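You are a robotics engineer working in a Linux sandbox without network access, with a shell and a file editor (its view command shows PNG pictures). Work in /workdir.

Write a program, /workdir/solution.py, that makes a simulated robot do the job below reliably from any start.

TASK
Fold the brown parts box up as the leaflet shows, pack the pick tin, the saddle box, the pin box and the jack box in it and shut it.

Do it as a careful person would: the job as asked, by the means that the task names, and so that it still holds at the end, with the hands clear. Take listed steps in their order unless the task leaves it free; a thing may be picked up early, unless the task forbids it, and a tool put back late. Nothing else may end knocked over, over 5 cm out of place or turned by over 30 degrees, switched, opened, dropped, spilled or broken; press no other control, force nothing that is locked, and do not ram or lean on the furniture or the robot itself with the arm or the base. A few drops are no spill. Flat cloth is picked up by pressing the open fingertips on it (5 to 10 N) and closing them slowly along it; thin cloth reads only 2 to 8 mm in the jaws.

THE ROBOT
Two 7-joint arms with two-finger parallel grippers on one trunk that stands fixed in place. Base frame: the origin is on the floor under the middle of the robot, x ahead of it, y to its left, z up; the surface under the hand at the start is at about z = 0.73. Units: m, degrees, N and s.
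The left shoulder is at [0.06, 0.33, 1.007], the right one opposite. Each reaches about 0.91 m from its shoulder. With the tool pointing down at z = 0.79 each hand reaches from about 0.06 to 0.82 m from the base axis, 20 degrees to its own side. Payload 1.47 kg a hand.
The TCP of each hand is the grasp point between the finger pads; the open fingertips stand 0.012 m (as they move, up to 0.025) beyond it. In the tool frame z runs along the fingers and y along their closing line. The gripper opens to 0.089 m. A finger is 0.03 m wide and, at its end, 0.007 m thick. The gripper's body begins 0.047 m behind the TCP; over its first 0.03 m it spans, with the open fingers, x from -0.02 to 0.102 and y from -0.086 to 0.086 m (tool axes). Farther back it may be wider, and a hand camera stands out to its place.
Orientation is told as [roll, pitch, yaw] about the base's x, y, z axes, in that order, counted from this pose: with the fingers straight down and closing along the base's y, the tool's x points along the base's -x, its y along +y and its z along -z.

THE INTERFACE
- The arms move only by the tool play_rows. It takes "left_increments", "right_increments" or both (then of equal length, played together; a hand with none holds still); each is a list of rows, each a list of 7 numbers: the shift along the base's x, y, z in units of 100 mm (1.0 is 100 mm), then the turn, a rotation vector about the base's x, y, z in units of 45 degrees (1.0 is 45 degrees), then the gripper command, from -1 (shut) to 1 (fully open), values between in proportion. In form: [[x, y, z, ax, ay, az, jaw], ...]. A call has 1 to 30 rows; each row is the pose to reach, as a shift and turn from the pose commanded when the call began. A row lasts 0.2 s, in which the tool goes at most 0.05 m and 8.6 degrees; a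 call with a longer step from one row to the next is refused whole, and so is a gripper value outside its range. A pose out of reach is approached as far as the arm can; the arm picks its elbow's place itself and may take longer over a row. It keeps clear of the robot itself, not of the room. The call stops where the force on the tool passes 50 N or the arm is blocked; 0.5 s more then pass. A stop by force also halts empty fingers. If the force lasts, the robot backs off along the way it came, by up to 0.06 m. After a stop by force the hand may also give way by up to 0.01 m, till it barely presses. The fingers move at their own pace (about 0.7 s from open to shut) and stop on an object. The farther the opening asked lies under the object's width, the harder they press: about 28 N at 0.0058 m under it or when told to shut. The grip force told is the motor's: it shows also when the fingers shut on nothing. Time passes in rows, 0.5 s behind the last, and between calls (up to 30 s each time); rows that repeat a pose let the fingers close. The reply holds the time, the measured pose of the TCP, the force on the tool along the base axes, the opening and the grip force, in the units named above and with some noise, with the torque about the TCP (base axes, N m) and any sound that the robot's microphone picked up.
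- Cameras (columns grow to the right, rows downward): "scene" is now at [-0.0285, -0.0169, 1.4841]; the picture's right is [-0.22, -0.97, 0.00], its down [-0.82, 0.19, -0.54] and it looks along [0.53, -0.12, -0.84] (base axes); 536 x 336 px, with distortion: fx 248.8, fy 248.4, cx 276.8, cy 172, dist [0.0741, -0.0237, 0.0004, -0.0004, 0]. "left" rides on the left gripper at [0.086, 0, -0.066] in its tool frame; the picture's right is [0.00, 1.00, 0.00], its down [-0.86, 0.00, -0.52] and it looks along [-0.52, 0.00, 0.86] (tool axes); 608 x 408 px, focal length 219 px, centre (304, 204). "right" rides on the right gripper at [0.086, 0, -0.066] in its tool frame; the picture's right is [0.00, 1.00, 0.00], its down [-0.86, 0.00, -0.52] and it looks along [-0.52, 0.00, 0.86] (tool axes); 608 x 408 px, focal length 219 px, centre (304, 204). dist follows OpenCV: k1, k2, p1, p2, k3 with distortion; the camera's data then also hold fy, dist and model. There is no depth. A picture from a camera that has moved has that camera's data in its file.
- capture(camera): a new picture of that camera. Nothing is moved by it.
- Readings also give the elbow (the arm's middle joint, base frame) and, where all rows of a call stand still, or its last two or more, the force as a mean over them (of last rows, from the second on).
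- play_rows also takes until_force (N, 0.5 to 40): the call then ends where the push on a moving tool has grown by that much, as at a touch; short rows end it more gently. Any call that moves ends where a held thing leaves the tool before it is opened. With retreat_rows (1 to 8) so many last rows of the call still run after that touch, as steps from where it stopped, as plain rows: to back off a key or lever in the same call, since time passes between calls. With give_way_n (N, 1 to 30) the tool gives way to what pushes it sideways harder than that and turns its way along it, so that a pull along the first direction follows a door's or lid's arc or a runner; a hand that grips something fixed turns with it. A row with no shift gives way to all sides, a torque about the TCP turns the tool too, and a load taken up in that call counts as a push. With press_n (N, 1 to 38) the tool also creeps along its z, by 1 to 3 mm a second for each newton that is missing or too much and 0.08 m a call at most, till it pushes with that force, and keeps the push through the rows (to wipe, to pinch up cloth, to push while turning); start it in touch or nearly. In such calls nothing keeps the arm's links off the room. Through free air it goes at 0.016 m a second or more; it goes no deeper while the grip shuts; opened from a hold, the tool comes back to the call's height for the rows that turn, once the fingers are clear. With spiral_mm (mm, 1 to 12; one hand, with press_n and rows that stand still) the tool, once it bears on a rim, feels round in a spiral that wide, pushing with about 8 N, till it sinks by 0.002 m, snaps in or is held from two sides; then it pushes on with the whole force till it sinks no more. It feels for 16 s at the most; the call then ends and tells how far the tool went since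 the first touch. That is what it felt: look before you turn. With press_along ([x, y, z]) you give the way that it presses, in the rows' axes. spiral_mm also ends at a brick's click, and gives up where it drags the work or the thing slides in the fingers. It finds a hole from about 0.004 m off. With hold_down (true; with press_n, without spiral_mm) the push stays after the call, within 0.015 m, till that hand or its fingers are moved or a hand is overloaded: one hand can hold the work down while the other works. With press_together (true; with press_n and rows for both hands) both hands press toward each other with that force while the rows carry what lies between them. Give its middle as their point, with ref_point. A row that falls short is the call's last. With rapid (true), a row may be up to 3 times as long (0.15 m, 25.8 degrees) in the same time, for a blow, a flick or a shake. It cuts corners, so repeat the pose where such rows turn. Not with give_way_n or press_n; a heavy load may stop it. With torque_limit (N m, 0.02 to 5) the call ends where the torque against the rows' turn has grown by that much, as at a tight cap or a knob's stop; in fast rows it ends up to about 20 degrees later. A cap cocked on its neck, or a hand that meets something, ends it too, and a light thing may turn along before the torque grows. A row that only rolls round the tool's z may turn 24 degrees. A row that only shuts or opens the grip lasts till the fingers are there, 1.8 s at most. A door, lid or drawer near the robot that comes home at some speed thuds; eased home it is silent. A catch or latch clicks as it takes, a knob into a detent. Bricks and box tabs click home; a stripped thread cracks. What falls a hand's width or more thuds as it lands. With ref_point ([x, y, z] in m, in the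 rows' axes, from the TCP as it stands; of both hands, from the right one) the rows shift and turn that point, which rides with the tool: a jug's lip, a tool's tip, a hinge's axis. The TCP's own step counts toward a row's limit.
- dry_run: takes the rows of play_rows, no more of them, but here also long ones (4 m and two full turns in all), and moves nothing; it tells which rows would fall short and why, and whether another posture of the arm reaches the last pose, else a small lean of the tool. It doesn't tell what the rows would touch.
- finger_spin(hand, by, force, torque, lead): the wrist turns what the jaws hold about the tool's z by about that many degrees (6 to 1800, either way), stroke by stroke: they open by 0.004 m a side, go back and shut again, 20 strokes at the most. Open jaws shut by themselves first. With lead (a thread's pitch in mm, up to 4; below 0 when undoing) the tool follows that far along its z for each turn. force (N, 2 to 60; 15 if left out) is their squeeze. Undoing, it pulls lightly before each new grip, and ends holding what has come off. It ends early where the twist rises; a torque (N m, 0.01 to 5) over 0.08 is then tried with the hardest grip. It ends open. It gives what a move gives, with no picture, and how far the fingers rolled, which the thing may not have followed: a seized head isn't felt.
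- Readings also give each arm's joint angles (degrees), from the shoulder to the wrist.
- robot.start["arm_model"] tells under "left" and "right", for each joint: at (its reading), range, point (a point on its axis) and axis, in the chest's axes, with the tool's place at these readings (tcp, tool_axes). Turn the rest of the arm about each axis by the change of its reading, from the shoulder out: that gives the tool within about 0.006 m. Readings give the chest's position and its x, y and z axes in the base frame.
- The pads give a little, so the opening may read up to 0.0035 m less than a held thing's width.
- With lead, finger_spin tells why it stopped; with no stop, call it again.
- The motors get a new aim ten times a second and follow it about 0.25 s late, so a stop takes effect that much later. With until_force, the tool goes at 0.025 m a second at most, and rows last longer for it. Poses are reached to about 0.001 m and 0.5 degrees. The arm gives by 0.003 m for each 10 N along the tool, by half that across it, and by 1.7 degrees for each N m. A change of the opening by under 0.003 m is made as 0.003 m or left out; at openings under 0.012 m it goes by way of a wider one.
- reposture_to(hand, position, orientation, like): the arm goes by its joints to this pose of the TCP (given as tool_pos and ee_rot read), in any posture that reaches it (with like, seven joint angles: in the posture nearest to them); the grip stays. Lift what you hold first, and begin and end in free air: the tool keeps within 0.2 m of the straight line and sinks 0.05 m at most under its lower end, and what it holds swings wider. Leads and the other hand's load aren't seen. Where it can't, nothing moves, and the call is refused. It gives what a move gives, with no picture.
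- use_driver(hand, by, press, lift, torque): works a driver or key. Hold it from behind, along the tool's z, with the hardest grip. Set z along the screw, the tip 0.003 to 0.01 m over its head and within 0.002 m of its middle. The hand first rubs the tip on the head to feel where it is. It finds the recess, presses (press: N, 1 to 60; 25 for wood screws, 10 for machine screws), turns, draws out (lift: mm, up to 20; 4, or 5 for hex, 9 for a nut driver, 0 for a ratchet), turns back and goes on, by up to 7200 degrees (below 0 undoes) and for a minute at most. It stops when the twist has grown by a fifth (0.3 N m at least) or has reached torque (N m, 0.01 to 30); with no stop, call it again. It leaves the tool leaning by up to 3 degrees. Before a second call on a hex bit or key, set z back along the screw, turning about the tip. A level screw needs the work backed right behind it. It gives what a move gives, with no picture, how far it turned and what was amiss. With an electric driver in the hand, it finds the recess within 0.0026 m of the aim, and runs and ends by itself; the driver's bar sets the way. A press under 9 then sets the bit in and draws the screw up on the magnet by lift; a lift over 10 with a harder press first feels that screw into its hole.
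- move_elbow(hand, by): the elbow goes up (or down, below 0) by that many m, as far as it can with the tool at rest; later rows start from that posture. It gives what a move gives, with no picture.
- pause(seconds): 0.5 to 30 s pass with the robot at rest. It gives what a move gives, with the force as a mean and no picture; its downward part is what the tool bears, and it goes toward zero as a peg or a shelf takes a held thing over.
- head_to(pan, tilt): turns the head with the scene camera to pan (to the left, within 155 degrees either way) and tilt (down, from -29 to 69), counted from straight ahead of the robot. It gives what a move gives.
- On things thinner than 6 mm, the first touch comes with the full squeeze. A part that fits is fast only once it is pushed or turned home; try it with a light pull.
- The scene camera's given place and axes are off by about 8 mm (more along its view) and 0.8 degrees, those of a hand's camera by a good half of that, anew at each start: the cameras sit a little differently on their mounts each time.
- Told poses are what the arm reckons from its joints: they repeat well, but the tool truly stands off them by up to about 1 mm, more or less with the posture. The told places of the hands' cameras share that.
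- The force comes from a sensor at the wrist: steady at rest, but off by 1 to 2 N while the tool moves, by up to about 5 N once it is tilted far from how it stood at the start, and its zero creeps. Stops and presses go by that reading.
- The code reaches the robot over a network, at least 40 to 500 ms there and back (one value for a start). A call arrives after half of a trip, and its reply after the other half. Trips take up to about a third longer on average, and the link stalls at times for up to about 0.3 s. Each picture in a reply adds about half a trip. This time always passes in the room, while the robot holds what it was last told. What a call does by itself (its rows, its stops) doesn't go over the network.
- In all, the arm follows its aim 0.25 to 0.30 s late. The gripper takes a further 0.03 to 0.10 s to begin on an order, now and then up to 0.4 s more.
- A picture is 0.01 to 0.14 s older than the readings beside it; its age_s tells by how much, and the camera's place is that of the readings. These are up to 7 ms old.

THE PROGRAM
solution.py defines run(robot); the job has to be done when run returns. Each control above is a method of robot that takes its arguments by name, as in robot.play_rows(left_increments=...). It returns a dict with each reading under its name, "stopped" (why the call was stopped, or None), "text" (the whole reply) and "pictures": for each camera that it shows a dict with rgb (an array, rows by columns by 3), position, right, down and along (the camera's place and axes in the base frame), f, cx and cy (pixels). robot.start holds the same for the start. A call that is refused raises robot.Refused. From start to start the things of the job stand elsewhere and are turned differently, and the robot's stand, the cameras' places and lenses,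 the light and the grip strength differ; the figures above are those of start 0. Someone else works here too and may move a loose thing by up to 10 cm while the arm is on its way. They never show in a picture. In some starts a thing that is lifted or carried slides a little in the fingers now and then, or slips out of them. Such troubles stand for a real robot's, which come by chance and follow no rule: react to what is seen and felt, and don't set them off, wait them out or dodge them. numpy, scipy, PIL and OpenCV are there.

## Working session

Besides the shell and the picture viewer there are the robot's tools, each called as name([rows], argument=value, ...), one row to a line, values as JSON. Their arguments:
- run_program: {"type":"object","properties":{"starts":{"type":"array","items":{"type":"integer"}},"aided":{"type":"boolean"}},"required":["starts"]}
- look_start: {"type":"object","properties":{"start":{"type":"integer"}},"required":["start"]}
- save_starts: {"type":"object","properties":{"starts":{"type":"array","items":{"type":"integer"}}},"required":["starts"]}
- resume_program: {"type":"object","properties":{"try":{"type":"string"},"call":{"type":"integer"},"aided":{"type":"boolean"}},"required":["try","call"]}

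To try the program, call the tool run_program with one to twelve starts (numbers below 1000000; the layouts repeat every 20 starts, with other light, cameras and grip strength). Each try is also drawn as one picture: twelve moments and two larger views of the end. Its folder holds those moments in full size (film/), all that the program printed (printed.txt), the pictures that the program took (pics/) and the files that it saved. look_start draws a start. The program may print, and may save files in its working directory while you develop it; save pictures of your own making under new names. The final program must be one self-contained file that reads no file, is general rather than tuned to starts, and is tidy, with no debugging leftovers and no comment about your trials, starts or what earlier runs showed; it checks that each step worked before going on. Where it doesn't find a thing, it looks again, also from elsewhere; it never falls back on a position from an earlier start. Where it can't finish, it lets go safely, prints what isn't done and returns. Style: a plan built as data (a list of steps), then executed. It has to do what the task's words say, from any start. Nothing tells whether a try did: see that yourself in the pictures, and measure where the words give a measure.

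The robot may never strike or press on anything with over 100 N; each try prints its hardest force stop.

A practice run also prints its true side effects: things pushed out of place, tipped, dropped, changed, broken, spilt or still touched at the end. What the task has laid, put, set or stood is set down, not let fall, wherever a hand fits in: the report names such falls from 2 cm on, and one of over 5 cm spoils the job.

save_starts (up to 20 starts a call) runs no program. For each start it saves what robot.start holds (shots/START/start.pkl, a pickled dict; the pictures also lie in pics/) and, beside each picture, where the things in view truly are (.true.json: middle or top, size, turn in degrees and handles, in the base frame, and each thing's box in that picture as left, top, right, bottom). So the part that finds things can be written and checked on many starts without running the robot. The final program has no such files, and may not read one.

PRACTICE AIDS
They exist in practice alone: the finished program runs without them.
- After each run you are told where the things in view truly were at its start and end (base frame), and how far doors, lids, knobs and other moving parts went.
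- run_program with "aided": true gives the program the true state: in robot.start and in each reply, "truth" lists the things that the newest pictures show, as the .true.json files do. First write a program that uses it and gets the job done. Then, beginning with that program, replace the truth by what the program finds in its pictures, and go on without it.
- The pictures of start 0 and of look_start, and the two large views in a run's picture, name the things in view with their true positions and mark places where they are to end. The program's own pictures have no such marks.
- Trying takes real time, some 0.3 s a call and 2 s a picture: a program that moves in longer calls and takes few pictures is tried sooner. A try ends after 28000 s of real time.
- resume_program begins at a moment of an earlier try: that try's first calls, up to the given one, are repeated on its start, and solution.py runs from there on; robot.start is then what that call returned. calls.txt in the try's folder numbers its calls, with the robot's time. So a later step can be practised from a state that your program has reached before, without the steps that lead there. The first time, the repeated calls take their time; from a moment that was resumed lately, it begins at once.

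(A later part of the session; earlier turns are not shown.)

```bash
cd /workdir; cat src/vision.py; cat src/log.py src/aided.py
```

```text
# ---------------------------------------------------------------- the things

class Box(Frame):
    """The parts box: the place of its floor, the angle of each crease, and how far the tray is tipped back."""

    def __init__(self, x, y, yaw, angles):
        super().__init__(x, y, yaw)
        self.angles = dict(angles)

    def __getitem__(self, name):
        return self.angles.get(name, 0.0)

    @property
    def tipped(self):
        return self["tray"] > 20

    def outline(self):
        """Corner points that span the box, in its own frame."""
        front = -75 if self["front wall"] > 60 else -175
        return np.array([(x * s, y, 0) for s in (-1, 1) for x, y in ((83, front), (125, max(front, -125)), (123, 222), (70, 287))])


class Part(Frame):
    def __init__(self, x, y, yaw, size):
        super().__init__(x, y, yaw)
        self.size = size


# ---------------------------------------------------------------- the cameras

class View:
    """One picture, with its camera's place."""

    def __init__(self, camera, picture):
        self.camera, self.picture = camera, picture
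        self.position = np.array(picture["position"], float)
        self.axes = np.array([picture["right"], picture["down"], picture["along"]], float)
        self.rgb = np.asarray(picture["rgb"], np.float32)
        smooth = np.log(cv2.GaussianBlur(self.rgb, (0, 0), 0.8) + 2)
        tint = smooth[..., [0, 2]] - smooth[..., [1]]
        greenish = (tint[..., 0] < -0.12) & (tint[..., 1] < 0.02) & (smooth[..., 1] > 4)
        self.tint = tint - np.median(tint[greenish], axis=0)
        self.light = smooth[..., 1] - np.median(smooth[..., 1][greenish])
        self.mat = (np.linalg.norm(self.tint, axis=2) < 0.11) & (self.light > -1)
        self.card = (np.linalg.norm(self.tint - (0.44, -0.18), axis=2) < 0.16) & (self.light > -1)

    def project(self, points):
        local = (points - self.position) @ self.axes.T
        x, y = (local[..., k] / np.maximum(local[..., 2], 1e-3) for k in (0, 1))
        if self.picture.get("dist") is not None:
            k1, k2, p1, p2, k3 = self.picture["dist"]
            r2 = x * x + y * y
            r2c = np.minimum(r2, 2.5)
            scale = 1 + r2c * (k1 + r2c * (k2 + r2c * k3))
            x, y = x * scale + 2 * p1 * x * y + p2 * (r2 + 2 * x * x), y * scale + p1 * (r2 + 2 * y * y) + 2 * p2 * x * y
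        p = self.picture
        return np.stack([p["f"] * x + p["cx"] - 0.5, p.get("fy", p["f"]) * y + p["cy"] - 0.5], -1)

    @staticmethod
    def sample(image, pixels):
        flat = np.clip(pixels, -1e4, 1e4).astype(np.float32)
        return cv2.remap(image.astype(np.float32), flat[..., 0], flat[..., 1], cv2.INTER_LINEAR)


class Mat:
    """The free part of the green mat: its near edge, its far end at the leaflet, and the room round each place."""

    STEP, X, Y = 0.005, np.arange(0.1, 1.0, 0.005), np.arange(-0.7, 0.6, 0.005)

    def __init__(self, views, box, parts):
        grid = np.stack(np.meshgrid(self.X, self.Y, [TABLE], indexing="ij"), -1)[:, :, 0]
        mat = np.any([v.sample(v.mat, v.project(grid)) > 0.5 for v in views], axis=0)
        mat = cv2.morphologyEx(mat.astype(np.uint8), cv2.MORPH_OPEN, np.ones((5, 5), np.uint8)) > 0
        middle = np.abs(self.Y + 0.2) < 0.2
        self.near = self.X[np.argmax(mat[:, middle].mean(axis=1) > 0.3)]
        local = box.local(grid)
        free = mat | (grid[..., 0] < self.near + 0.02) | ((np.abs(local[..., 0]) < 150) & (np.abs(local[..., 1] - 56) < 245))
        for part in parts:
            free |= np.linalg.norm(grid[..., :2] - part.origin[:2] - (0.007, 0), axis=2) < 0.055
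        taken = cv2.morphologyEx((~free).astype(np.uint8), cv2.MORPH_OPEN, np.ones((9, 9), np.uint8))
        self.distances = cv2.distanceTransform(1 - taken, cv2.DIST_L2, 5) * self.STEP
        ahead = taken[:, np.abs(self.Y - 0.02) < 0.2].any(axis=1) & (self.X > self.near + 0.3)
        self.far = self.X[np.argmax(ahead)] if ahead.any() else self.X[-1]

    def room(self, point):
        """The distance (m) from a point to the nearest thing that stands on or beside the mat."""
        return self.distances[np.abs(self.X - point[0]).argmin(), np.abs(self.Y - point[1]).argmin()]


class Eyes:
    def __init__(self, robot):
        self.robot = robot

    def view(self, camera):
        return View(camera, self.robot.capture(camera=camera)["pictures"][camera])



# ================================================================ development only
import pickle, time
np.set_printoptions(precision=1, suppress=True, linewidth=200)
SH={'left side':'LS','right side':'RS','left front ear':'LFE','right front ear':'RFE','left back ear':'LBE','right back ear':'RBE','front wall':'FW','wall top':'WT','inner wall':'IW','back wall':'BW','lid':'LID','left lid wing':'LW','right lid wing':'RW','lid flap':'FL','tray':'TR'}
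LOG=open('log.txt','w'); REC=[]; KNOWN={}; ST={'n':0,'t':0,'step':'','job':None}
def log(*a): print(*a,file=LOG,flush=True)
class Logged:
    def __init__(s,robot): s.r=robot; s.start=robot.start; s.Refused=robot.Refused
    def __getattr__(s,n):
        def call(**k):
            r=getattr(s.r,n)(**k); ST['n']+=1
            if n=='dry_run': return r
            ST['t']=r.get('time_s',ST['t']); ST['reply']=r
            T=things(r); ch={k:T[k]['now'] for k in SH if k in T and abs(T[k]['now']-KNOWN.get(k,0))>1.5}; KNOWN.update({k:T[k]['now'] for k in SH if k in T})
            if n not in ('capture','dry_run'):
                import inspect
                where='/'.join(f'{f.function}' for f in inspect.stack()[1:7][::-1] if f.function not in ('play','move','carry_out','run','_co','carry'))
                log(f"#{ST['n']} {r.get('time_s')} {where} {[a for a in k if 'incr' not in a] or ''} {r.get('stopped') or ''} "+' '.join(f"\n     {h[0]} q={np.round(r[h+'_joint angles']).astype(int).tolist()} p={np.round(np.array(r[h+'_tool_pos'])*1e3,1).tolist()} f={r[h+'_ft_force']} o={r[h+'_opening']*1e3:.1f}" for h in HANDS if h+'_increments' in k or k.get('hand')==h or n=='pause' or 'limit' in str(r.get('stopped')))+' '+str({a:v for a,v in r.items() if not any(w in a for w in ('left_','right_','time_s','chest','head','text','pictures','truth','stopped','joints allow'))} or ''))
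            if 'heard' in r.get('text',''): log('     HEARD',re.findall(r'heard:.*',r['text']),n)
            if ch: log('     T '+' '.join(f'{SH[k]}={v:.0f}' for k,v in ch.items()),[round(c*1e3) for c in T['brown parts box']['centre']]+[T['brown parts box']['yaw'],T['brown parts box']['tilt']] if 'brown parts box' in T else '')
            return r
        return call
def things(r):
    t=r.get('truth') or []
    return {x['name'].replace('brown parts box ',''):x for x in (t['things'] if isinstance(t,dict) else t) if x['name'].startswith('brown parts') or x['name'] in PARTS}
_view=Eyes.view
def view(self,camera):
    v=_view(self,camera); v.truth=things(ST['reply']); v.call=ST['n']; return v
Eyes.view=view
def true_box(views,old):
    T={}
    for v in views: T.update(v.truth)
    if 'brown parts box' not in T: return None
    b=T['brown parts box']; ang=dict(old.angles) if old else {}; ang.update(KNOWN)
    ang.update({k:T[k]['now'] for k in SH if k in T}); ang['tray']=b['tilt']
    flat={'left side':(-86.5,0),'right side':(86.5,0),'back wall':(0,69.1),'front wall':(0,-69.1)}
    lid={'back wall':(0,69.1),'lid':(0,118),'left lid wing':(-82,182),'right lid wing':(82,182),'lid flap':(0,246)}
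    P=lid if b['tilt']>10 else {**flat,**lid} if abs(ang.get('back wall',0))+abs(ang.get('lid',0))<3 else flat
    pts=[(v,T[k]['pivot'][:2]) for k,v in P.items() if k in T]+([((0,0),b['centre'][:2])] if b['tilt']<=10 else [])
    a=np.array([p[0] for p in pts])*MM; c=np.array([p[1] for p in pts]); am,cm=a.mean(0),c.mean(0); H=(a-am).T@(c-cm); yaw=b['yaw']
    if len(pts)>2: yaw+=np.clip(wrap(np.degrees(np.arctan2(H[0,1]-H[1,0],H[0,0]+H[1,1]))-yaw),-.5,.5)
    return Box(*(cm-rot('z',yaw)[:2,:2]@am),yaw,ang)
def true_part(views,name):
    for v in views:
        if name in v.truth:
            t=v.truth[name]
            if t['tilt']>10: log('TILTED',t)
            return Part(*t['centre'][:2],t['yaw'],PARTS[name])
def record(kind,views,**more):
    REC.append(dict(kind=kind,step=ST['step'],calls=[(v.call,v.camera) for v in views],truth=[v.truth for v in views],**more)); pickle.dump(REC,open('rec.pkl','wb'))
def plain(b): return b and (b.origin[0],b.origin[1],b.yaw,dict(b.angles))
SEEN={}
def state(b):
    now={SH[k]:round(v) for k,v in b.angles.items() if k in SH and abs(v-SEEN.get(SH[k],0))>2.5}; SEEN.update(now)
    return f"({b.origin[0]*1e3:.0f},{b.origin[1]*1e3:.0f},{b.yaw:.0f}) "+' '.join(f'{k}={v}' for k,v in now.items())
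_co=Job.carry_out
def carry(self,step):
    ST['step']=step.name; ST['job']=self; log(f"== {step.name} (after call {ST['n']})")
    pickle.dump(dict(box=plain(self.box),mat=self.mat and self.mat.__dict__,locked=self.pressed,clicks=self.arms.clicks,bends=self.wing_bends,call=ST['n'],eyes={k:v for k,v in self.eyes.__dict__.items() if k!='robot'}),open(f'step{PLAN.index(step):02d}.pkl','wb'))
    ok=_co(self,step)
    if step is PLAN[0] and ok: log(f'mat {self.mat.near:.3f} {self.mat.far:.3f}')
    return ok
Job.carry_out=carry
_run=run
def run(robot):
    robot=Logged(robot)
    if RESUME:
        d=pickle.load(open(f'/workdir/runs/{RESUME[0]}/step{RESUME[1]:02d}.pkl','rb')); job=Job(robot); ST['n']=d['call']
        job.box=Box(*d['box']); job.mat=Mat.__new__(Mat); job.mat.__dict__.update(d['mat']); job.pressed=d['locked']; job.arms.clicks=d.get('clicks',0); job.wing_bends=d['bends']; job.eyes.__dict__.update(d['eyes']); job.look()
        for step in PLAN[RESUME[1]:STOP]:
            if not job.carry_out(step): print('FAILED',step.name); break
    else:
        if STOP: del PLAN[STOP:]
        _run(robot)
    print('sim',round(ST['t']),'calls',ST['n'])
def find_box(self,views,old,bent=()):
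    b=true_box(views,old)
    if b is None: raise Trouble('no box in sight')
    record('box',views,old=plain(old),true=plain(b),bent=bent); log('LOOK',ST['step'],'|',state(b)); return b
def find_part(self,views,name,box):
    p=true_part(views,name); record('part',views,name=name,box=plain(box)); return p
def calibrate(self,views,box):
    b=true_box(views,box); record('cal',views,true=plain(b)); return b
def moved(self,before,now,box):
    b=true_box([now],box); m=b is not None and (b.distance(box)>4 or abs(wrap(b.yaw-box.yaw))>2.5); record('moved',[before,now],moved=m,box=plain(box)); return m
Eyes.find_box,Eyes.find_part,Eyes.calibrate,Eyes.moved=find_box,find_part,calibrate,moved
```

```bash
cd /workdir; sed -n 1,330p src/job.py
```

```text
# ---------------------------------------------------------------- the job

SIDES = {-1: "left side", 1: "right side"}
WINGS = {-1: "left lid wing", 1: "right lid wing"}
EARS = {(-1, 1): "left back ear", (1, 1): "right back ear", (-1, -1): "left front ear", (1, -1): "right front ear"}
ROLL = ("front wall", "wall top", "inner wall")
ASIDE = -0.32


def finger_reach(direction, lean):
    """How far (mm) the shut, chamfered fingers stand out from their end's middle toward a bearing in the (y, z) plane."""
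    corners = [side * across * unit(-lean) + back * unit(90 - lean) for across, back in ((4, 0), (13, 9), (13, 30)) for side in (-1, 1)]
    return max(corner @ unit(direction) for corner in corners)


def on_inner_wall(angles, along):
    """(d, z) at the front wall's crease of a point so far (mm) along the inner wall, for the three creases' angles."""
    return sum(length * unit(angle) for length, angle in zip((49, 6.9, along), np.cumsum(angles))) + (0, 1.5)


class Job:
    def __init__(self, robot):
        self.robot, self.arms, self.eyes = robot, Arms(robot), Eyes(robot)
        self.box, self.mat, self.views, self.parts = None, None, {}, {}
        self.carried, self.holder, self.pressed, self.wing_bends = None, LEFT, False, {}

    # ------------------------------------------------------------ looking

    def lookout(self, hand):
        """A pose high beside the box, from which the hand's camera sees all of it and the arm hides nothing."""
        points = np.array([(0.4, 0.08, 0)])
        if self.box:
            points = np.array([self.box.point(0, y) for y in ((0, 160) if self.box["back wall"] > 20 else (40,))])
        x = np.clip(points[:, 0].mean() + 0.07, 0.42, min(0.58, self.mat.far - 0.14) if self.mat else 0.5)
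        y = SIGN[hand] * np.clip((SIGN[hand] * points[:, 1]).max() + 0.24, 0.12, 0.42)
        return Pose([x, y, TABLE + 0.22], tool(180, 20, 90 * SIGN[hand]), 0)

    def withdraw(self, *hands):
        """Lifts the hands clear and takes them to their lookouts."""
        arms = self.arms
        low = [h for h in hands if arms.aim[h].tip[2] < TABLE + 0.06]
        if low:
            arms.move({h: arms.aim[h].shifted(0.05 * UP) for h in low}, speed=0.12)
            arms.settle(*low)
        arms.go({h: self.lookout(h) for h in hands}, 190)

    def look(self, bent=()):
        self.withdraw(*HANDS)
        for hand in HANDS:
            self.arms.straighten(hand, self.lookout(hand))
        self.views = {camera: self.eyes.view(camera) for camera in ("scene", *HANDS)}
        self.parts = {}
        self.box = self.eyes.find_box(list(self.views.values()), self.box, bent)

    def part(self, name):
        if name not in self.parts:
            self.parts[name] = self.eyes.find_part(list(self.views.values()), name, self.box)
        return self.parts[name]

    def survey(self):
        """Finds the flat blank, sets the cameras right by it, and maps the mat."""
        arms = self.arms
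        arms.note(self.robot.head_to(pan=2, tilt=55))
        self.box = self.mat = None
        for hand in HANDS:
            arms.straighten(hand, self.lookout(hand))
        self.look()
        views, target = list(self.views.values()), self.box.point(0, 50)
        for hand in HANDS:
            shoulder = arms.chain[hand].shoulder
            for turn in (50, 285):
                yaw = bearing(target - shoulder) + SIGN[hand] * turn
                reach = target[:2] - 0.035 * unit(yaw) - shoulder[:2]
                place = shoulder[:2] + reach * min(1, 0.56 / np.linalg.norm(reach))
                arms.go({hand: Pose([min(place[0], 0.52), place[1], TABLE + 0.2], tool(yaw), 0)}, 200)
                views.append(self.eyes.view(hand))
            if hand == RIGHT:
                views.append(self.eyes.view("scene"))
            self.withdraw(hand)
        self.box = self.eyes.calibrate(views, self.box)
        self.parts = {}
        parts = [self.part(name) for name in PARTS]
        self.mat = Mat([v for v in views if v.camera == "scene"], self.box, [p for p in parts if p])

    def approach(self, poses, height=100):
        """Takes the hands close to the box and makes sure that it has not been moved since the last look."""
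        self.arms.go(poses, height)
        camera = OTHER[next(iter(poses))] if len(poses) == 1 else "scene"
        if self.eyes.moved(self.views[camera], self.eyes.view(camera), self.box):
            raise Trouble("the box has been moved")

    def station(self, name):
        """Where the box is worked on, so that both hands reach and the lid stays clear of the leaflet."""
        near, far = self.mat.near, self.mat.far
        if name == "sides" and wrap(self.box.yaw) < 0:
            return Frame(min(max(0.42, near + 0.12), far - 0.32), 0.02, -90)
        if name == "sides":
            return Frame(min(max(0.45, near + 0.19), far - 0.21), 0.02, 90)
        if name == "wings":
            return Frame(max(min(0.575, far - 0.1), near + 0.27), -0.01, 78)
        return Frame(max(0.45, near + 0.135), {"walls": 0.02, "flap": -0.06, "packing": -0.03}[name], 0)

    def stands_at(self, name):
        goal = self.station(name)
        return self.box.distance(goal) < 35 and abs(wrap(self.box.yaw - goal.yaw)) < 12

    # ------------------------------------------------------------ the parts

    def choose_grip(self, name, part, upright):
        """The tool's turn and lean on the part that is within reach and keeps clearest of other things."""
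        others = [p for p in map(self.part, PARTS) if p and p is not self.part(name)]
        choices = []
        for turn in (90, -90) if upright else (0, 90, 180, -90):
            for lean in (0,) if upright else (0, 12, -12, 22, 32):
                pose = self.grip_pose(part, turn, lean, 14)
                across, camera = pose.axes[:, 1], pose.axes[:, 0]
                fingers = [pose.tip + side * across * (pose.gap / 2 + out * MM) + along * camera * MM
                           for side in (-1, 1) for out in (0, 12) for along in (-15, 0, 15)]
                squeeze = min((np.max(np.abs(p.local(f)[:2]) - np.array(p.size[:2]) / 2) for p in others for f in fingers), default=50)
                body = pose.backed(65).tip
                room = min(self.mat.room(p) for p in (body + 0.1 * camera, body + 0.08 * across, body - 0.08 * across))
                cost = abs(lean) + 8 * max(0, 6 - squeeze) + 2000 * max(0, 0.025 - room)
                choices.append((cost + abs(self.arms.turn_of(RIGHT, pose.axes) + (250 if upright else 130)) / 40, turn, lean))
        for _, turn, lean in sorted(choices):
            pose = self.grip_pose(part, turn, lean, 14)
            if self.arms.chain[RIGHT].reaches(pose) and self.arms.chain[RIGHT].reaches(pose.backed(60)):
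                return turn, lean
        raise Trouble(f"the {name} is out of reach")

    @staticmethod
    def grip_pose(part, turn, lean, slack):
        width = part.size[0 if turn % 180 else 1]
        return part.pose(0, 0, 4.5 + 15 * abs(unit(lean)[1]), tool(turn, lean, turn), width + slack)

    def pick_up(self, name, upright):
        """Grips the part after a last look from close above it; returns the part as found and the grip."""
        arms, part = self.arms, self.part(name)
        if part is None:
            raise Trouble(f"the {name} is not in sight")
        for _ in range(4):
            grip = self.choose_grip(name, part, upright)
            arms.go({RIGHT: self.grip_pose(part, *grip, 20).backed(60)}, 90)
            expected, part = part, self.eyes.find_part([self.eyes.view(RIGHT)], name, self.box)
            if part is None:
                raise Trouble(f"the {name} is no longer where it was")
            part = Part(*part.origin[:2], expected.yaw + wrap(part.yaw - expected.yaw, 180), part.size)
            if part.distance(expected) < 12 and abs(part.yaw - expected.yaw) < 12:
                break
        else:
            raise Trouble(f"the {name} does not lie still")
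        arms.move({RIGHT: [self.grip_pose(part, *grip, 14).backed(26), self.grip_pose(part, *grip, 14)]}, speed=0.08)
        arms.move({RIGHT: self.grip_pose(part, *grip, -8)}, rest=1)
        self.carried = name, part.size[0 if grip[0] % 180 else 1]
        self.check_grip()
        return part, grip

    def check_grip(self):
        name, width = self.carried
        if not -5 < self.arms.opening(RIGHT) - width < 3:
            raise Trouble(f"the {name} is not in the fingers")

    def put_down(self, pose, slack):
        """Lowers the carried part to the pose, which is on its support, and opens the fingers."""
        arms = self.arms
        self.check_grip()
        before = arms.force(RIGHT)[2]
        arms.move({RIGHT: [pose.shifted(0.015 * UP), pose.shifted(0.008 * UP)]}, speed=0.1, carrying=True)
        arms.move({RIGHT: pose.shifted(-0.0005 * UP)}, speed=0.04, carrying=True)
        self.check_grip()
        if arms.force(RIGHT)[2] - before > 15:
            raise Trouble(f"the {self.carried[0]} has met something on its way down")
        pose, self.carried = pose.opened(self.carried[1] + slack), None
        arms.move({RIGHT: pose}, rest=1)
        arms.move({RIGHT: pose.backed(60)}, speed=0.12)

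    def free_spot(self, name):
        """The place on the right of the mat, out of the folding's way, that is nearest to hand."""
        others = [p for p in map(self.part, PARTS) if p and p is not self.part(name)]
        first = max(0.35, self.mat.near + 0.07)
        spots = [Frame(x, y, 0) for x in np.arange(first, first + 0.3, 0.01) for y in np.arange(ASIDE - 0.025, -0.6, -0.01)]
        spots = [s for s in spots if self.mat.room(s.origin) > 0.09 and all(s.distance(p) > 88 for p in others)]
        if not spots:
            raise Trouble(f"there is no free place for the {name}")
        return min(spots, key=lambda s: s.origin[0] - 1.05 * s.origin[1])

    def set_aside(self, name):
        spot = self.free_spot(name)
        part, grip = self.pick_up(name, upright=False)
        pose = self.grip_pose(Part(*spot.origin[:2], -90 - grip[0], part.size), *grip, -8)
        above = pose.shifted(0.024 * UP)
        self.arms.go({RIGHT: above}, (above.tip[2] - TABLE) / MM, carrying=True)
        self.put_down(pose, 14)

    def is_aside(self, name):
        part = self.part(name)
        return part is not None and part.origin[1] < ASIDE and part.origin[0] < 0.62 and self.mat.room(part.origin) > 0.085

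    def pack(self, name):
        """Carries the part low to the front wall, over it, and down to its place."""
        part, _ = self.pick_up(name, upright=True)
        (x, y), gap, arms, box = SLOTS[name], part.size[0] - 8, self.arms, self.box
        arms.go({RIGHT: box.pose(x, -120, 29, tool(90), gap)}, 29, carrying=True)
        self.check_grip()
        if self.eyes.moved(self.views[LEFT], self.eyes.view(LEFT), box):
            raise Trouble("the box has been moved")
        arms.move({RIGHT: [box.pose(x, -112, 61, tool(90), gap), box.pose(x, y, 61, tool(90), gap)]}, speed=0.15, carrying=True)
        self.put_down(box.pose(x, y, 7.5, tool(90), gap), 6)

    def is_packed(self, name):
        part = self.part(name)
        return part is not None and bool(np.all(np.abs(self.box.local(part.origin)[:2] - (0, 2)) < (60, 46)))

    # ------------------------------------------------------------ ways to handle card

    def hold(self, hand, x, y, toward, lean=18, height=100, raised=0):
        """Presses the card on the table with shut fingers, and keeps that push while the other hand works.

        A lid that is raised by some angle is pushed down first; the tray then tips up behind it.
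        """
        arms, box = self.arms, self.box
        touch = box.pose(x, y, 3 + 15 * unit(lean)[1], tool(toward + 180, lean, toward))
        angles = np.linspace(raised + 14, 8, 5) if raised > 10 else [0]
        way = [Pose(touch.swung(box.point(0, 69.1), box.axes[:, 0], a).tip + 0.012 * UP, touch.axes, 0) for a in angles]
        self.approach({hand: way[0]}, height)
        if raised > 10:
            arms.move({hand: way}, speed=0.06)
        free = arms.force(hand)
        arms.move({hand: [touch, touch.shifted(-0.014 * UP)]}, speed=0.03, rest=2)
        arms.move({hand: arms.aim[hand].shifted((arms.force(hand) - free) * (1, 1, 0) / 1600)}, rest=1)
        arms.play({hand: [arms.aim[hand]] * 3}, press_n=26, press_along=[0, 0, -1], hold_down=True)
        self.holder = hand

    def hold_lid(self, hand, x, y, toward):
        box = self.box
        self.hold(hand, x, y, toward, lean=25, height=190, raised=box["back wall"] + box["lid"] - box["tray"])

    def pry(self, hinge, width, path, push=12):
        """Sets a fingertip on the table against a panel's edge and lifts the edge by friction along a path."""
        arms, hand = self.arms, hinge.hand
        arms.go({hand: hinge.pose(width + 7, 20, 9, 50)}, 80)
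        arms.move({hand: [hinge.pose(width + 7, z, 9, 50) for z in (8, -2)]}, speed=0.04)
        floor = hinge.outer_finger(arms.measured(hand))[1]
        arms.move({hand: hinge.pose(width + 5, floor - 1.5, 9, 50)})
        arms.move({hand: [hinge.pose(width + 5 + d, floor + z, lean, 50) for d, z, lean in path]},
                  speed=0.02, wait=9, press_n=push, press_along=(-hinge.out).tolist())

    def slip_under(self, hinge, width):
        """Slides the outer finger, as a ramp, under a panel's edge that stands ajar."""
        arms, hand = self.arms, hinge.hand
        arms.move({hand: hinge.pose(width + 8, 5, 38, 30)}, speed=0.06, rest=1)
        free = arms.force(hand)
        arms.move({hand: hinge.pose(width - 9, 5, 38, 30)}, speed=0.04, rest=1)
        if (arms.force(hand) - free) @ hinge.out > 7:
            raise Trouble("the fingertip has met the card's edge")

    def lift(self, hinge, width, angle, push=12):
        """Gets the outer finger under a panel that stands at this angle, and raises it to 60 degrees."""
        arms, hand = self.arms, hinge.hand
        if angle < 10:
            self.pry(hinge, width, [(*(width * (unit(a) - (1, 0))), 9 + 0.55 * a) for a in (12, 24, 36, 48)], push)
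            arms.move({hand: [hinge.under(40, width - 2, 38, 50), hinge.under(30, width + 12, 38, 40)]}, speed=0.05)
        else:
            arms.go({hand: hinge.under(40, width + 22, 38, 30)}, 80)
        way = [hinge.under(40, width - 16, 38), hinge.under(60, 0.55 * width, 28)]
        if angle < 28:
            self.slip_under(hinge, width)
            way = [hinge.pose(width - 12, 5, 38, 30), hinge.under(25, width - 13, 38, 28)] + way
        arms.move({hand: way}, speed=0.04)

    def pinch(self, hand, pose, thickness=3):
        self.arms.move({hand: pose}, rest=1)
        if not thickness - 1.8 < self.arms.opening(hand) < thickness + 4:
            raise Trouble("the card is not between the fingers")

    def grab(self, hand, pose, height, thickness=3):
        self.approach({hand: pose.opened(36).backed(50)}, height)
        self.arms.move({hand: pose.opened(36)}, speed=0.08)
        self.pinch(hand, pose, thickness)

    def release(self, hand):
        pose = self.arms.aim[hand].opened(40)
        self.arms.move({hand: [pose, pose.backed(55)]}, speed=0.08)

    def drag(self, hand, goal):
        """Slides and turns the gripped box to the goal, keeping it off the leaflet."""
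        box, grip, way = self.box, self.arms.aim[hand], []
        for part in np.linspace(0, 1, 9)[1:]:
            turn, place = part * wrap(goal.yaw - box.yaw), box.origin + part * (goal.origin - box.origin)
            ahead = (box.outline() @ rot("z", box.yaw + turn)[0]).max() * MM
            place[0] = min(place[0], self.mat.far - 0.025 - ahead)
            way.append(grip.swung(box.origin, UP, turn).shifted(place - box.origin))
        self.arms.move({hand: way}, speed=0.1, turn=30, carrying=True)
        self.box = Box(*place[:2], goal.yaw, box.angles)

    def bring(self, name):
        """Takes the box by its right side wall to a station."""
        box = self.box
        hand = RIGHT if wrap(box.yaw) < -20 else LEFT
        if box.tipped:
            pose = box.pose(86.5, 18.6, 32, tool(90)).swung(box.point(0, 69.1, 1.5), box.axes[:, 0], -box["tray"])
            pose = Pose(pose.tip, box.axes @ tool(90, 18, 90), 0)
        else:
            pose = Hinge(box, (86.5, 0), 0, hand).astride(90, 0)
        self.grab(hand, pose, 180 if box["back wall"] > 20 else 100)
        self.drag(hand, self.station(name))
        self.release(hand)

    # ------------------------------------------------------------ the leaflet's steps

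    def side_hinge(self, hand, flipped=False):
        """The side wall that faces this hand's way: its sign along the box's x, and its hinge."""
        side = 1 if SIGN[hand] * self.box.axes[1, 0] > 0 else -1
        return side, Hinge(self.box, (86.5 * side, 0), 90 - 90 * side, hand, flipped)

    def raise_side(self):
        """Raises a side wall and, by it, brings the blank to where both hands can work on it."""
        arms, box = self.arms, self.box
        up = [h for h in HANDS if box[SIDES[self.side_hinge(h)[0]]] > 30]
        hands = [OTHER[up[0]]] if up and self.stands_at("sides") else up[:1] or (RIGHT, LEFT)
        for hand, flipped in ((h, f) for h in hands for f in (False, True)):
            side, hinge = self.side_hinge(hand, flipped)
            way = [hinge.pose(56, 5, lean, 50) for lean in (9, 16, 24, 31, 38)] + [hinge.astride(a, 0) for a in (60, 70, 80, 90)]
            if arms.could_go(hand, way) and arms.chain[hand].reaches(hinge.pose(62, 5, 38, 30)):
                break
        self.hold(OTHER[hand], 0, 0, -90 * SIGN[hand] - box.yaw)
        self.lift(hinge, 49.5, box[SIDES[side]], push=14)
        arms.move({hand: hinge.under(70, 22, 20)}, speed=0.04)
        self.pinch(hand, hinge.astride(70, 0))
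        self.withdraw(OTHER[hand])
```

```bash
cd /workdir; sed -n 330,620p src/job.py; cat lg.sh st.sh dv.py
```

```text
        self.withdraw(OTHER[hand])
        arms.move({hand: hinge.astride(90, 0)}, carrying=True)
        if not self.stands_at("sides"):
            self.drag(hand, self.station("sides"))
            hinge = self.side_hinge(hand, flipped)[1]
        arms.move({hand: hinge.astride(52, 0)}, turn=30)
        self.release(hand)

    def sides_up(self, count):
        return self.stands_at("sides") and sum(self.box[name] > 30 for name in SIDES.values()) >= count

    def crease_sides(self):
        """Both hands bend the side walls far inward, against each other, so that they spring back to upright."""
        arms, hinges = self.arms, {h: self.side_hinge(h)[1] for h in HANDS}

        def along(points):
            return {h: [hinge.centred(d, z, 15) for d, z in points] for h, hinge in hinges.items()}

        path = [(35, 18), (14, 21), (0, 23), (-12, 26), (-22, 28), (-29, 27), (-35.5, 20)]
        self.approach({h: way[0] for h, way in along([(62, 18)]).items()}, 80)
        arms.move(along(path), speed=0.05)
        arms.pause(7)
        arms.move(along(path[-2::-1]), speed=0.03)

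    def fold_ears(self, end):
        """Sweeps the two ears at the back (1) or the front (-1) inward, well past square."""
        arms, box, hand = self.arms, self.box, LEFT if end > 0 else RIGHT
        self.hold(OTHER[hand], 0, 4 - 4 * end, -90 * end, lean=22)
        for side in (-1, 1):
            def behind(angle, radius, offset):
                cos, sin = unit(angle)
                return box.pose(side * (87 + offset - 0.95 * radius * sin), end * (76.6 + radius * cos), 16, tool(90 * end + 180, 15, 90 * end))

            if box[EARS[side, end]] < 55:
                way = [behind(a, 44, 13) for a in (-20, 0, 30, 60, 85)] + [behind(a, 36, -13) for a in (100, 120, 138)]
                arms.go({hand: behind(-48, 45, 13)}, 75)
                arms.move({hand: way}, speed=0.07)
                arms.pause(2)
                arms.move({hand: way[-2:-5:-1]}, speed=0.05)

    def ears_in(self, end):
        return all(self.box[EARS[side, end]] >= 55 for side in (-1, 1))

    def front_hinge(self):
        return Hinge(self.box, (0, -69.1), -90, RIGHT)

    def curl(self):
        """The angle between the front wall and the inner wall."""
        return self.box["wall top"] + self.box["inner wall"]

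    def crease_wall_top(self):
        """Overbends this crease first: the wall top must come down on the ears, and later drop the tabs into their slots."""
        arms, hinge = self.arms, Hinge(self.box, (36, -118.1), -90, RIGHT)
        self.hold(LEFT, -60, -89, 180, lean=24)
        if self.curl() < 12:
            self.pry(hinge, 54, [(*(54 * (unit(a) - (1, 0))), 9 + 0.5 * a) for a in (12, 24, 36, 48)], 10)
            arms.move({RIGHT: [hinge.under(40, 52, 38, 50), hinge.under(30, 66, 38, 40)]}, speed=0.05)
        else:
            arms.go({RIGHT: hinge.under(40, 76, 38, 30)}, 80)
        self.slip_under(hinge, 54)
        way = [hinge.pose(*p) for p in ((22, 6, 38, 30), (13, 11, 38, 30), (7, 15, 30, 28), (2, 17, 22, 28), (-3, 18, 16, 30))]
        for p in way: arms.move({RIGHT: p}, speed=0.03)
        arms.pause(5)
        arms.move({RIGHT: way[-2:0:-1] + [hinge.pose(45, 14, 38, 44), hinge.pose(70, 50, 38, 44)]}, speed=0.03)

    def raise_front_wall(self):
        """Draws the front wall up by the inner wall, far enough for a fingertip to get under it."""
        arms, hinge, (front, top, inner) = self.arms, self.front_hinge(), (self.box[name] for name in ROLL)

        def astride(*angles):
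            return hinge.centred(*on_inner_wall(angles, 24), 90 - sum(angles))

        self.hold(LEFT, 0, 18, 90)
        self.grab(RIGHT, astride(front, top, inner), 100)
        way = [astride(a, min(top, 100 - a - inner / 2), inner / 2) for a in np.linspace(front, 62, 6)[1:]]
        arms.move({RIGHT: way}, speed=0.04, turn=25, rest=8, carrying=True)
        arms.move({RIGHT: way[-2:1:-1]}, speed=0.04, turn=25, carrying=True)
        self.release(RIGHT)

    def roll_inner_wall(self):
        """One finger stands the front wall up, the other curls the inner wall down and squeezes its tabs home."""
        arms, hinge = self.arms, self.front_hinge()
        self.hold(LEFT, 0, 18, 90)
        arms.go({RIGHT: hinge.pose(70, 30, 50, 80)}, 130)
        arms.move({RIGHT: [hinge.pose(*p) for p in ((60, 8, 50, 80), (40, 9, 50, 80), (30, 26, 50, 80))]}, speed=0.05)
        way = [hinge.pose(*p) for p in ((16, 33, 50, 80), (2, 36, 50, 80), (2, 34, 48, 58))]
        way += [hinge.spanning(*p) for p in (((-43, 53), (2, 22)), ((-41, 32), (1, 17)), ((-30, 16), (1, 10)),
                                             ((-23, 7), (1.5, 7)), ((-12, 7), (1.5, 7)), ((-4, 7), (-3, 7)))]
        arms.clicks = 0
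        arms.move({RIGHT: way}, speed=0.03, turn=20)
        for lean in (7, 9, 11, 12):
            for rock in (lean, -5):
                middle = (arms.measured(RIGHT).tip - hinge.origin) @ hinge.out / MM
                arms.move({RIGHT: hinge.centred(middle, 7, rock)}, turn=15, rest=2)
            if arms.opening(RIGHT) < 11.5:
                break
        arms.move({RIGHT: hinge.centred(middle, 7, 0)}, turn=15, rest=2)
        self.release(RIGHT)

    def press_tabs_home(self):
        arms, hinge = self.arms, self.front_hinge()
        self.approach({RIGHT: hinge.centred(-4, 66, 10)})
        arms.move({RIGHT: [hinge.centred(-4, z, 10) for z in (58, 46)]}, speed=0.03, rest=3)
        self.pressed = True

    def fold_back_wall(self):
        """Rolls the tray over onto its back wall, so that the table creases it, and leaves the lid lying flat."""
        arms, box = self.arms, self.box
        grip, pivot, axis = box.pose(0, -65.6, 7, tool(180)), box.point(0, 69.1, 1.5), -box.axes[:, 0]

        def rolled(tray, hand, back, rise):
            pads = grip.backed(15).swung(pivot, axis, tray).tip + box.axes @ (0, -back, rise) * MM
            return Pose(pads, grip.swung(pivot, axis, hand).axes, 0).backed(-15)

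        self.grab(LEFT, grip, 100, thickness=10)
        way = [rolled(*p) for p in ((15, 17, 8, 6), (30, 35, 20, 14), (45, 52, 34, 18), (62, 70, 50, 14), (76, 83, 64, 6),
                                    (86, 90, 70, -2), (96, 90, 70, -2))]
        for p in way: arms.move({LEFT: p}, speed=0.08, turn=20, carrying=True)
        arms.pause(5)
        arms.move({LEFT: [rolled(*p) for p in ((85, 83, 70, 0), (68, 68, 70, 0), (50, 50, 70, 0))]}, speed=0.08, turn=20, carrying=True)
        self.box = Box(*box.point(0, -70)[:2], box.yaw, box.angles)
        self.drag(LEFT, self.station("flap"))
        self.release(LEFT)

    def square_up(self, hinge, angle):
        """Bends a wing or the flap to square and lets it spring back."""
        self.lift(hinge, 41, angle)
        way = [hinge.under(*p) for p in ((40, 22.5, 38), (60, 22.5, 28), (80, 22.5, 10), (92, 22.5, 0))]
        self.arms.move({hinge.hand: way[2:]}, speed=0.04)
        self.arms.move({hinge.hand: way[-2::-1] + [hinge.under(40, 57, 38)]}, speed=0.06)

    def fold_flap(self):
        """The flap gets only a light crease: its spring against the front wall is what keeps the lid shut."""
        self.hold_lid(RIGHT, -55, 195, 180)
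        self.square_up(Hinge(self.box, (40, 246), 90, LEFT), self.box["lid flap"])

    def fold_wing(self, side):
        """Overbends a wing so that it springs back to square; farther each time that it has stayed short."""
        arms, hand, angle = self.arms, LEFT if side > 0 else RIGHT, self.box[WINGS[side]]
        hinge = Hinge(self.box, (82 * side, 196), 90 - 90 * side, hand)
        self.hold_lid(OTHER[hand], -40 * side, 185, 90 + 90 * side)
        if angle < 40:
            self.square_up(hinge, angle)
            arms.move({hand: [hinge.centred(57, 22, 20), hinge.centred(47, 14, 20)]}, speed=0.06)
        else:
            arms.go({hand: hinge.centred(50, 16, 20)}, 80)
        bend = self.wing_bends[side] = min(172, self.wing_bends[side] + 1.5 * (90 - angle)) if angle > 60 and side in self.wing_bends else 157
        way = [hinge.centred(26, 13, 18), hinge.centred(12, 15, 15)]
        for radius, (cos, sin) in zip((17, 22, 25.4, 25.4), map(unit, np.linspace(110, bend, 4))):
            way.append(hinge.centred(radius * cos + 4 * sin + 4, radius * sin - 1.5 * cos + 2.5, 15))
        arms.move({hand: way}, speed=0.05)
        arms.pause(4)
        arms.move({hand: way[-2::-1]}, speed=0.025)

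    def set_tray_down(self):
        """Turns the box back by a wing and raises the lid until the tray stands on its floor."""
        self.grab(LEFT, self.box.pose(82, 190, 16, tool(90, 15, 90)), 120)
        self.drag(LEFT, self.station("packing"))
        box, grip = self.box, self.arms.aim[LEFT]
        way = [grip.swung(box.point(0, 69.1, 1.5), box.axes[:, 0], part * box["tray"]) for part in (0.25, 0.5, 0.75, 1)]
        self.arms.move({LEFT: way}, speed=0.08, turn=20, carrying=True)
        self.release(LEFT)

    def shut_lid(self):
        """The left hand swings the lid over and backs the box; the right one steadies it, then tucks the flap in."""
        arms, box = self.arms, self.box
        behind, crease = Hinge(box, (0, 0), 90, LEFT), np.array([69.1, 50.4])

        def pushing(angle, radius, clear=0):
            point = (69.1, 1.5) + 48.9 * unit(min(angle, 90)) + radius * unit(angle)
            return behind.centred(*(point + (1.5 + finger_reach(angle + 90, 45) + clear) * unit(angle - 90)), 45)

        def clamping(angle, depth):
            backstop = np.array([70.5, 45])
            start = crease + (1.5 - depth) * unit(angle - 90) - backstop
            along = start @ unit(angle)
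            return behind.spanning(backstop + start + (np.sqrt(along ** 2 - start @ start + 76 ** 2) - along) * unit(angle), backstop)

        def tucking(angle, flap, clear=0):
            y, z = crease + 128 * unit(angle) + 32 * unit(angle + flap) + (1.5 + finger_reach(angle + flap + 90, -45) + clear) * unit(angle + flap - 90)
            return box.pose(0, y, max(z, 59), tool(180, 45, -90))

        def in_front(y, z, lean=52):
            return box.pose(0, y, z, tool(180, lean, -90))

        start = min(box["back wall"] + box["lid"] - 2, 80)
        self.approach({RIGHT: in_front(-60, 68), LEFT: pushing(start, 135, 45)}, 190)
        arms.move({RIGHT: [in_front(-60, 58), in_front(-60, 51)]}, speed=0.03, rest=2)
        arms.move({LEFT: pushing(start, 100, 8)}, speed=0.1)
        arms.move({LEFT: [pushing(a, np.interp(a, (41, 90, 138), (100, 80, 68))) for a in np.linspace(start + 6, 138, 9)]}, speed=0.08)
        arms.move({LEFT: clamping(138, 0)}, speed=0.04)
        arms.move({RIGHT: [in_front(-61, 62), in_front(-100, 75), in_front(-100, 150, 45), tucking(138, 40, 10)]}, speed=0.1)
        free = arms.force(LEFT)
        for stages in (((138, 50), (139, 65), (140, 80), (142, 95), (145, 112)), ((150, 114), (155, 115)), ((159, 115), (164, 113))):
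            arms.move({LEFT: [clamping(a, 1) for a, _ in stages], RIGHT: [tucking(*s) for s in stages]}, speed=0.04)
            if (arms.force(LEFT) - free)[2] > 12:
                raise Trouble("the lid is caught on a wall")
        arms.move({RIGHT: in_front(-100, 70, 45)}, speed=0.04)
        for angle in (170, 175, 180):
            arms.move({LEFT: clamping(angle, 1.5)}, speed=0.02)
            if (arms.force(LEFT) - free)[2] > 12:
                raise Trouble("the lid is caught on a wall")
        arms.pause(6)
        pose = arms.aim[LEFT]
        arms.move({LEFT: [pose.shifted(box.axes @ by * MM) for by in ((0, 6, 5), (0, 12, 35))]}, speed=0.015)

    def is_shut(self):
        return self.box["back wall"] + self.box["lid"] > 172

    # ------------------------------------------------------------ running the plan

    def let_go(self):
        """Sets down what is carried, frees both hands and draws them back."""
        arms = self.arms
        arms.settle(*HANDS)
        if self.carried and arms.opening(RIGHT) > self.carried[1] - 5:
            pose = arms.aim[RIGHT]
            try:
                arms.move({RIGHT: pose.shifted((TABLE + 0.004 - pose.tip[2]) * UP)}, speed=0.025, until_force=4)
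            except Trouble:
                pass
        self.carried = None
        for hand in (OTHER[self.holder], self.holder):
            pose = arms.aim[hand]
            if pose.tip[2] < TABLE + 0.19:
                if arms.opening(hand) > pose.gap / MM + 1.2:
                    pose = pose.opened(arms.opening(hand) + 16)
                arms.move({hand: [pose, pose.backed(50)]}, speed=0.06)
        arms.settle(*HANDS)

    def carry_out(self, step):
        """Repeats a step until its test holds on a fresh look; tells whether it came to that."""
        troubled = False
        for attempt in range(step.tries + 1):
            try:
                if troubled:
                    self.let_go()
                if attempt and self.mat:
                    self.look(step.bends)
                troubled = False
                if step.done(self, *step.args):
                    return True
                if attempt < step.tries:
                    step.act(self, *step.args)
            except Trouble as trouble:
                print(f"{step.name}: {trouble}")
                troubled = True
        return False


Step = namedtuple("Step", "name act done args bends tries", defaults=((), (), 4))

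PLAN = [
    Step("find the blank", Job.survey, lambda job: job.mat is not None),
    *(Step(f"set the {name} aside", Job.set_aside, Job.is_aside, (name,), tries=5) for name in PARTS),
    Step("raise the first side", Job.raise_side, lambda job: job.sides_up(1), bends=tuple(SIDES.values()), tries=6),
    Step("raise the second side", Job.raise_side, lambda job: job.sides_up(2), bends=tuple(SIDES.values()), tries=6),
    Step("crease the sides", Job.crease_sides, lambda job: min(job.box[name] for name in SIDES.values()) > 78,
         bends=(*SIDES.values(), *EARS.values())),
    Step("turn the front to the right hand", Job.bring, Job.stands_at, ("walls",)),
    Step("fold the back ears in", Job.fold_ears, Job.ears_in, (1,), (EARS[-1, 1], EARS[1, 1])),
    Step("fold the front ears in", Job.fold_ears, Job.ears_in, (-1,), (EARS[-1, -1], EARS[1, -1])),
    Step("crease the wall top", Job.crease_wall_top, lambda job: job.curl() > 45, bends=ROLL, tries=5),
    Step("raise the front wall", Job.raise_front_wall, lambda job: job.box["front wall"] > 17, bends=ROLL),
    Step("roll the inner wall into its slots", Job.roll_inner_wall, lambda job: job.box["front wall"] > 78, bends=ROLL, tries=3),
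    Step("press the tabs home", Job.press_tabs_home, lambda job: job.box["front wall"] > 78 and (job.arms.clicks > 1 or job.pressed),
         bends=ROLL, tries=2),
    Step("fold the back wall up", Job.fold_back_wall, lambda job: job.box["back wall"] > 25, bends=("back wall", "tray")),
    Step("bring the flap to the left hand", Job.bring, Job.stands_at, ("flap",), ("tray",)),
    Step("fold the lid's flap", Job.fold_flap, lambda job: job.box["lid flap"] > 30, bends=("lid flap", "tray")),
    Step("turn the wings to the hands", Job.bring, Job.stands_at, ("wings",), ("tray",)),
    *(Step(f"fold the {name}", Job.fold_wing, lambda job, side: job.box[WINGS[side]] > 85, (side,), (name, "tray")) for side, name in WINGS.items()),
    Step("set the tray down", Job.set_tray_down, lambda job: not job.box.tipped, bends=("tray",)),
    Step("bring the tray to the parts", Job.bring, Job.stands_at, ("packing",)),
    *(Step(f"pack the {name}", Job.pack, Job.is_packed, (name,), tries=5) for name in PARTS),
    Step("shut the lid", Job.shut_lid, Job.is_shut, bends=("back wall", "lid", "lid flap")),
]


def run(robot):
    job = Job(robot)
    for index, step in enumerate(PLAN):
        if not job.carry_out(step):
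            try:
                job.let_go()
                job.withdraw(*HANDS)
            except Trouble as trouble:
                print(f"drawing back: {trouble}")
            print("Not done: " + "; ".join(s.name for s in PLAN[index:]))
            return
    print("The box is folded, packed and shut.")
#!/bin/bash
# lg.sh RUN[_startN] [from-pattern] [lines]: compact log
case $1 in *_*) f=/workdir/runs/$1/log.txt;; *) f=$(ls -d /workdir/runs/$(printf %03d $1)_* | head -1)/log.txt;; esac
sed -n "/^== ${2:-}/,\$p" $f | grep -vE "look/|withdraw|straighten" | awk '/^#/{h=$0; sub(/^#[0-9]+ [0-9.]+ /,"",h); n=$1; next} /^     [lr] q=/{ if(h!="") {match($0,/f=\[[^]]*\] o=[0-9.-]*/); printf "%s %s %s %s\n", n, substr(h,1,70), $1, substr($0,RSTART,RLENGTH)}; h=""; next} {print}' | cut -c1-170 | head -${3:-80}
#!/bin/bash
# st.sh RUN...: one line per look
for n in "$@"; do d=$(ls -d /workdir/runs/$(printf %03d $n)_*); echo "--- $d"; grep -E "^LOOK|HEARD|stopped in|out of reach" $d/log.txt | grep -v "held thing left" | sed -E 's/^LOOK //; s/the //g; s/stopped in row//' | cut -c1-${W:-110}; cat $d/printed.txt | cut -c1-150; done
"offline helpers"
import sys,pickle,json,glob,types,os,numpy as np,cv2
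np.set_printoptions(precision=1,suppress=True,linewidth=200)
S=types.ModuleType('S'); exec(compile(''.join(open(f'/workdir/src/{n}.py').read() for n in ('head','motion','vision','job')),'S','exec'),S.__dict__)
class Run:
    def __init__(s,name):
        s.dir=glob.glob(f'/workdir/runs/{int(name):03d}_*')[0]; s.rec=pickle.load(open(s.dir+'/rec.pkl','rb'))
        calls=[int(l.split()[0]) for l in open(s.dir+'/calls.txt') if l.split() and l.split()[-1]=='capture']
        files=sorted((f for f in glob.glob(s.dir+'/pics/*.png') if not os.path.basename(f).startswith('000')),key=lambda f:int(os.path.basename(f).split('_')[0]))
        s.files=dict(zip(calls[::-1],files[::-1])); s.cache={}
    def picture(s,call):
        f=s.files[call]; p=json.load(open(f[:-4]+'.json')); p['rgb']=cv2.imread(f)[...,::-1].copy(); return p
    def view(s,call,cam,eyes=None):
        assert s.files[call].endswith(cam+'.png'),(call,cam,s.files[call])
        return S.View(cam,s.picture(call),*([eyes.mounts[cam]] if eyes else []))
    def views(s,r,eyes=None): return [s.view(*c,eyes) for c in r['calls']]
def sheet(ims,cols,out='/workdir/v/a.png',size=(608,408)):
    ims=[cv2.resize(i,size,interpolation=cv2.INTER_CUBIC) for i in ims]; ims+=[ims[0]*0]*(-len(ims)%cols)
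    cv2.imwrite(out,np.vstack([np.hstack(ims[i:i+cols]) for i in range(0,len(ims),cols)]))
```

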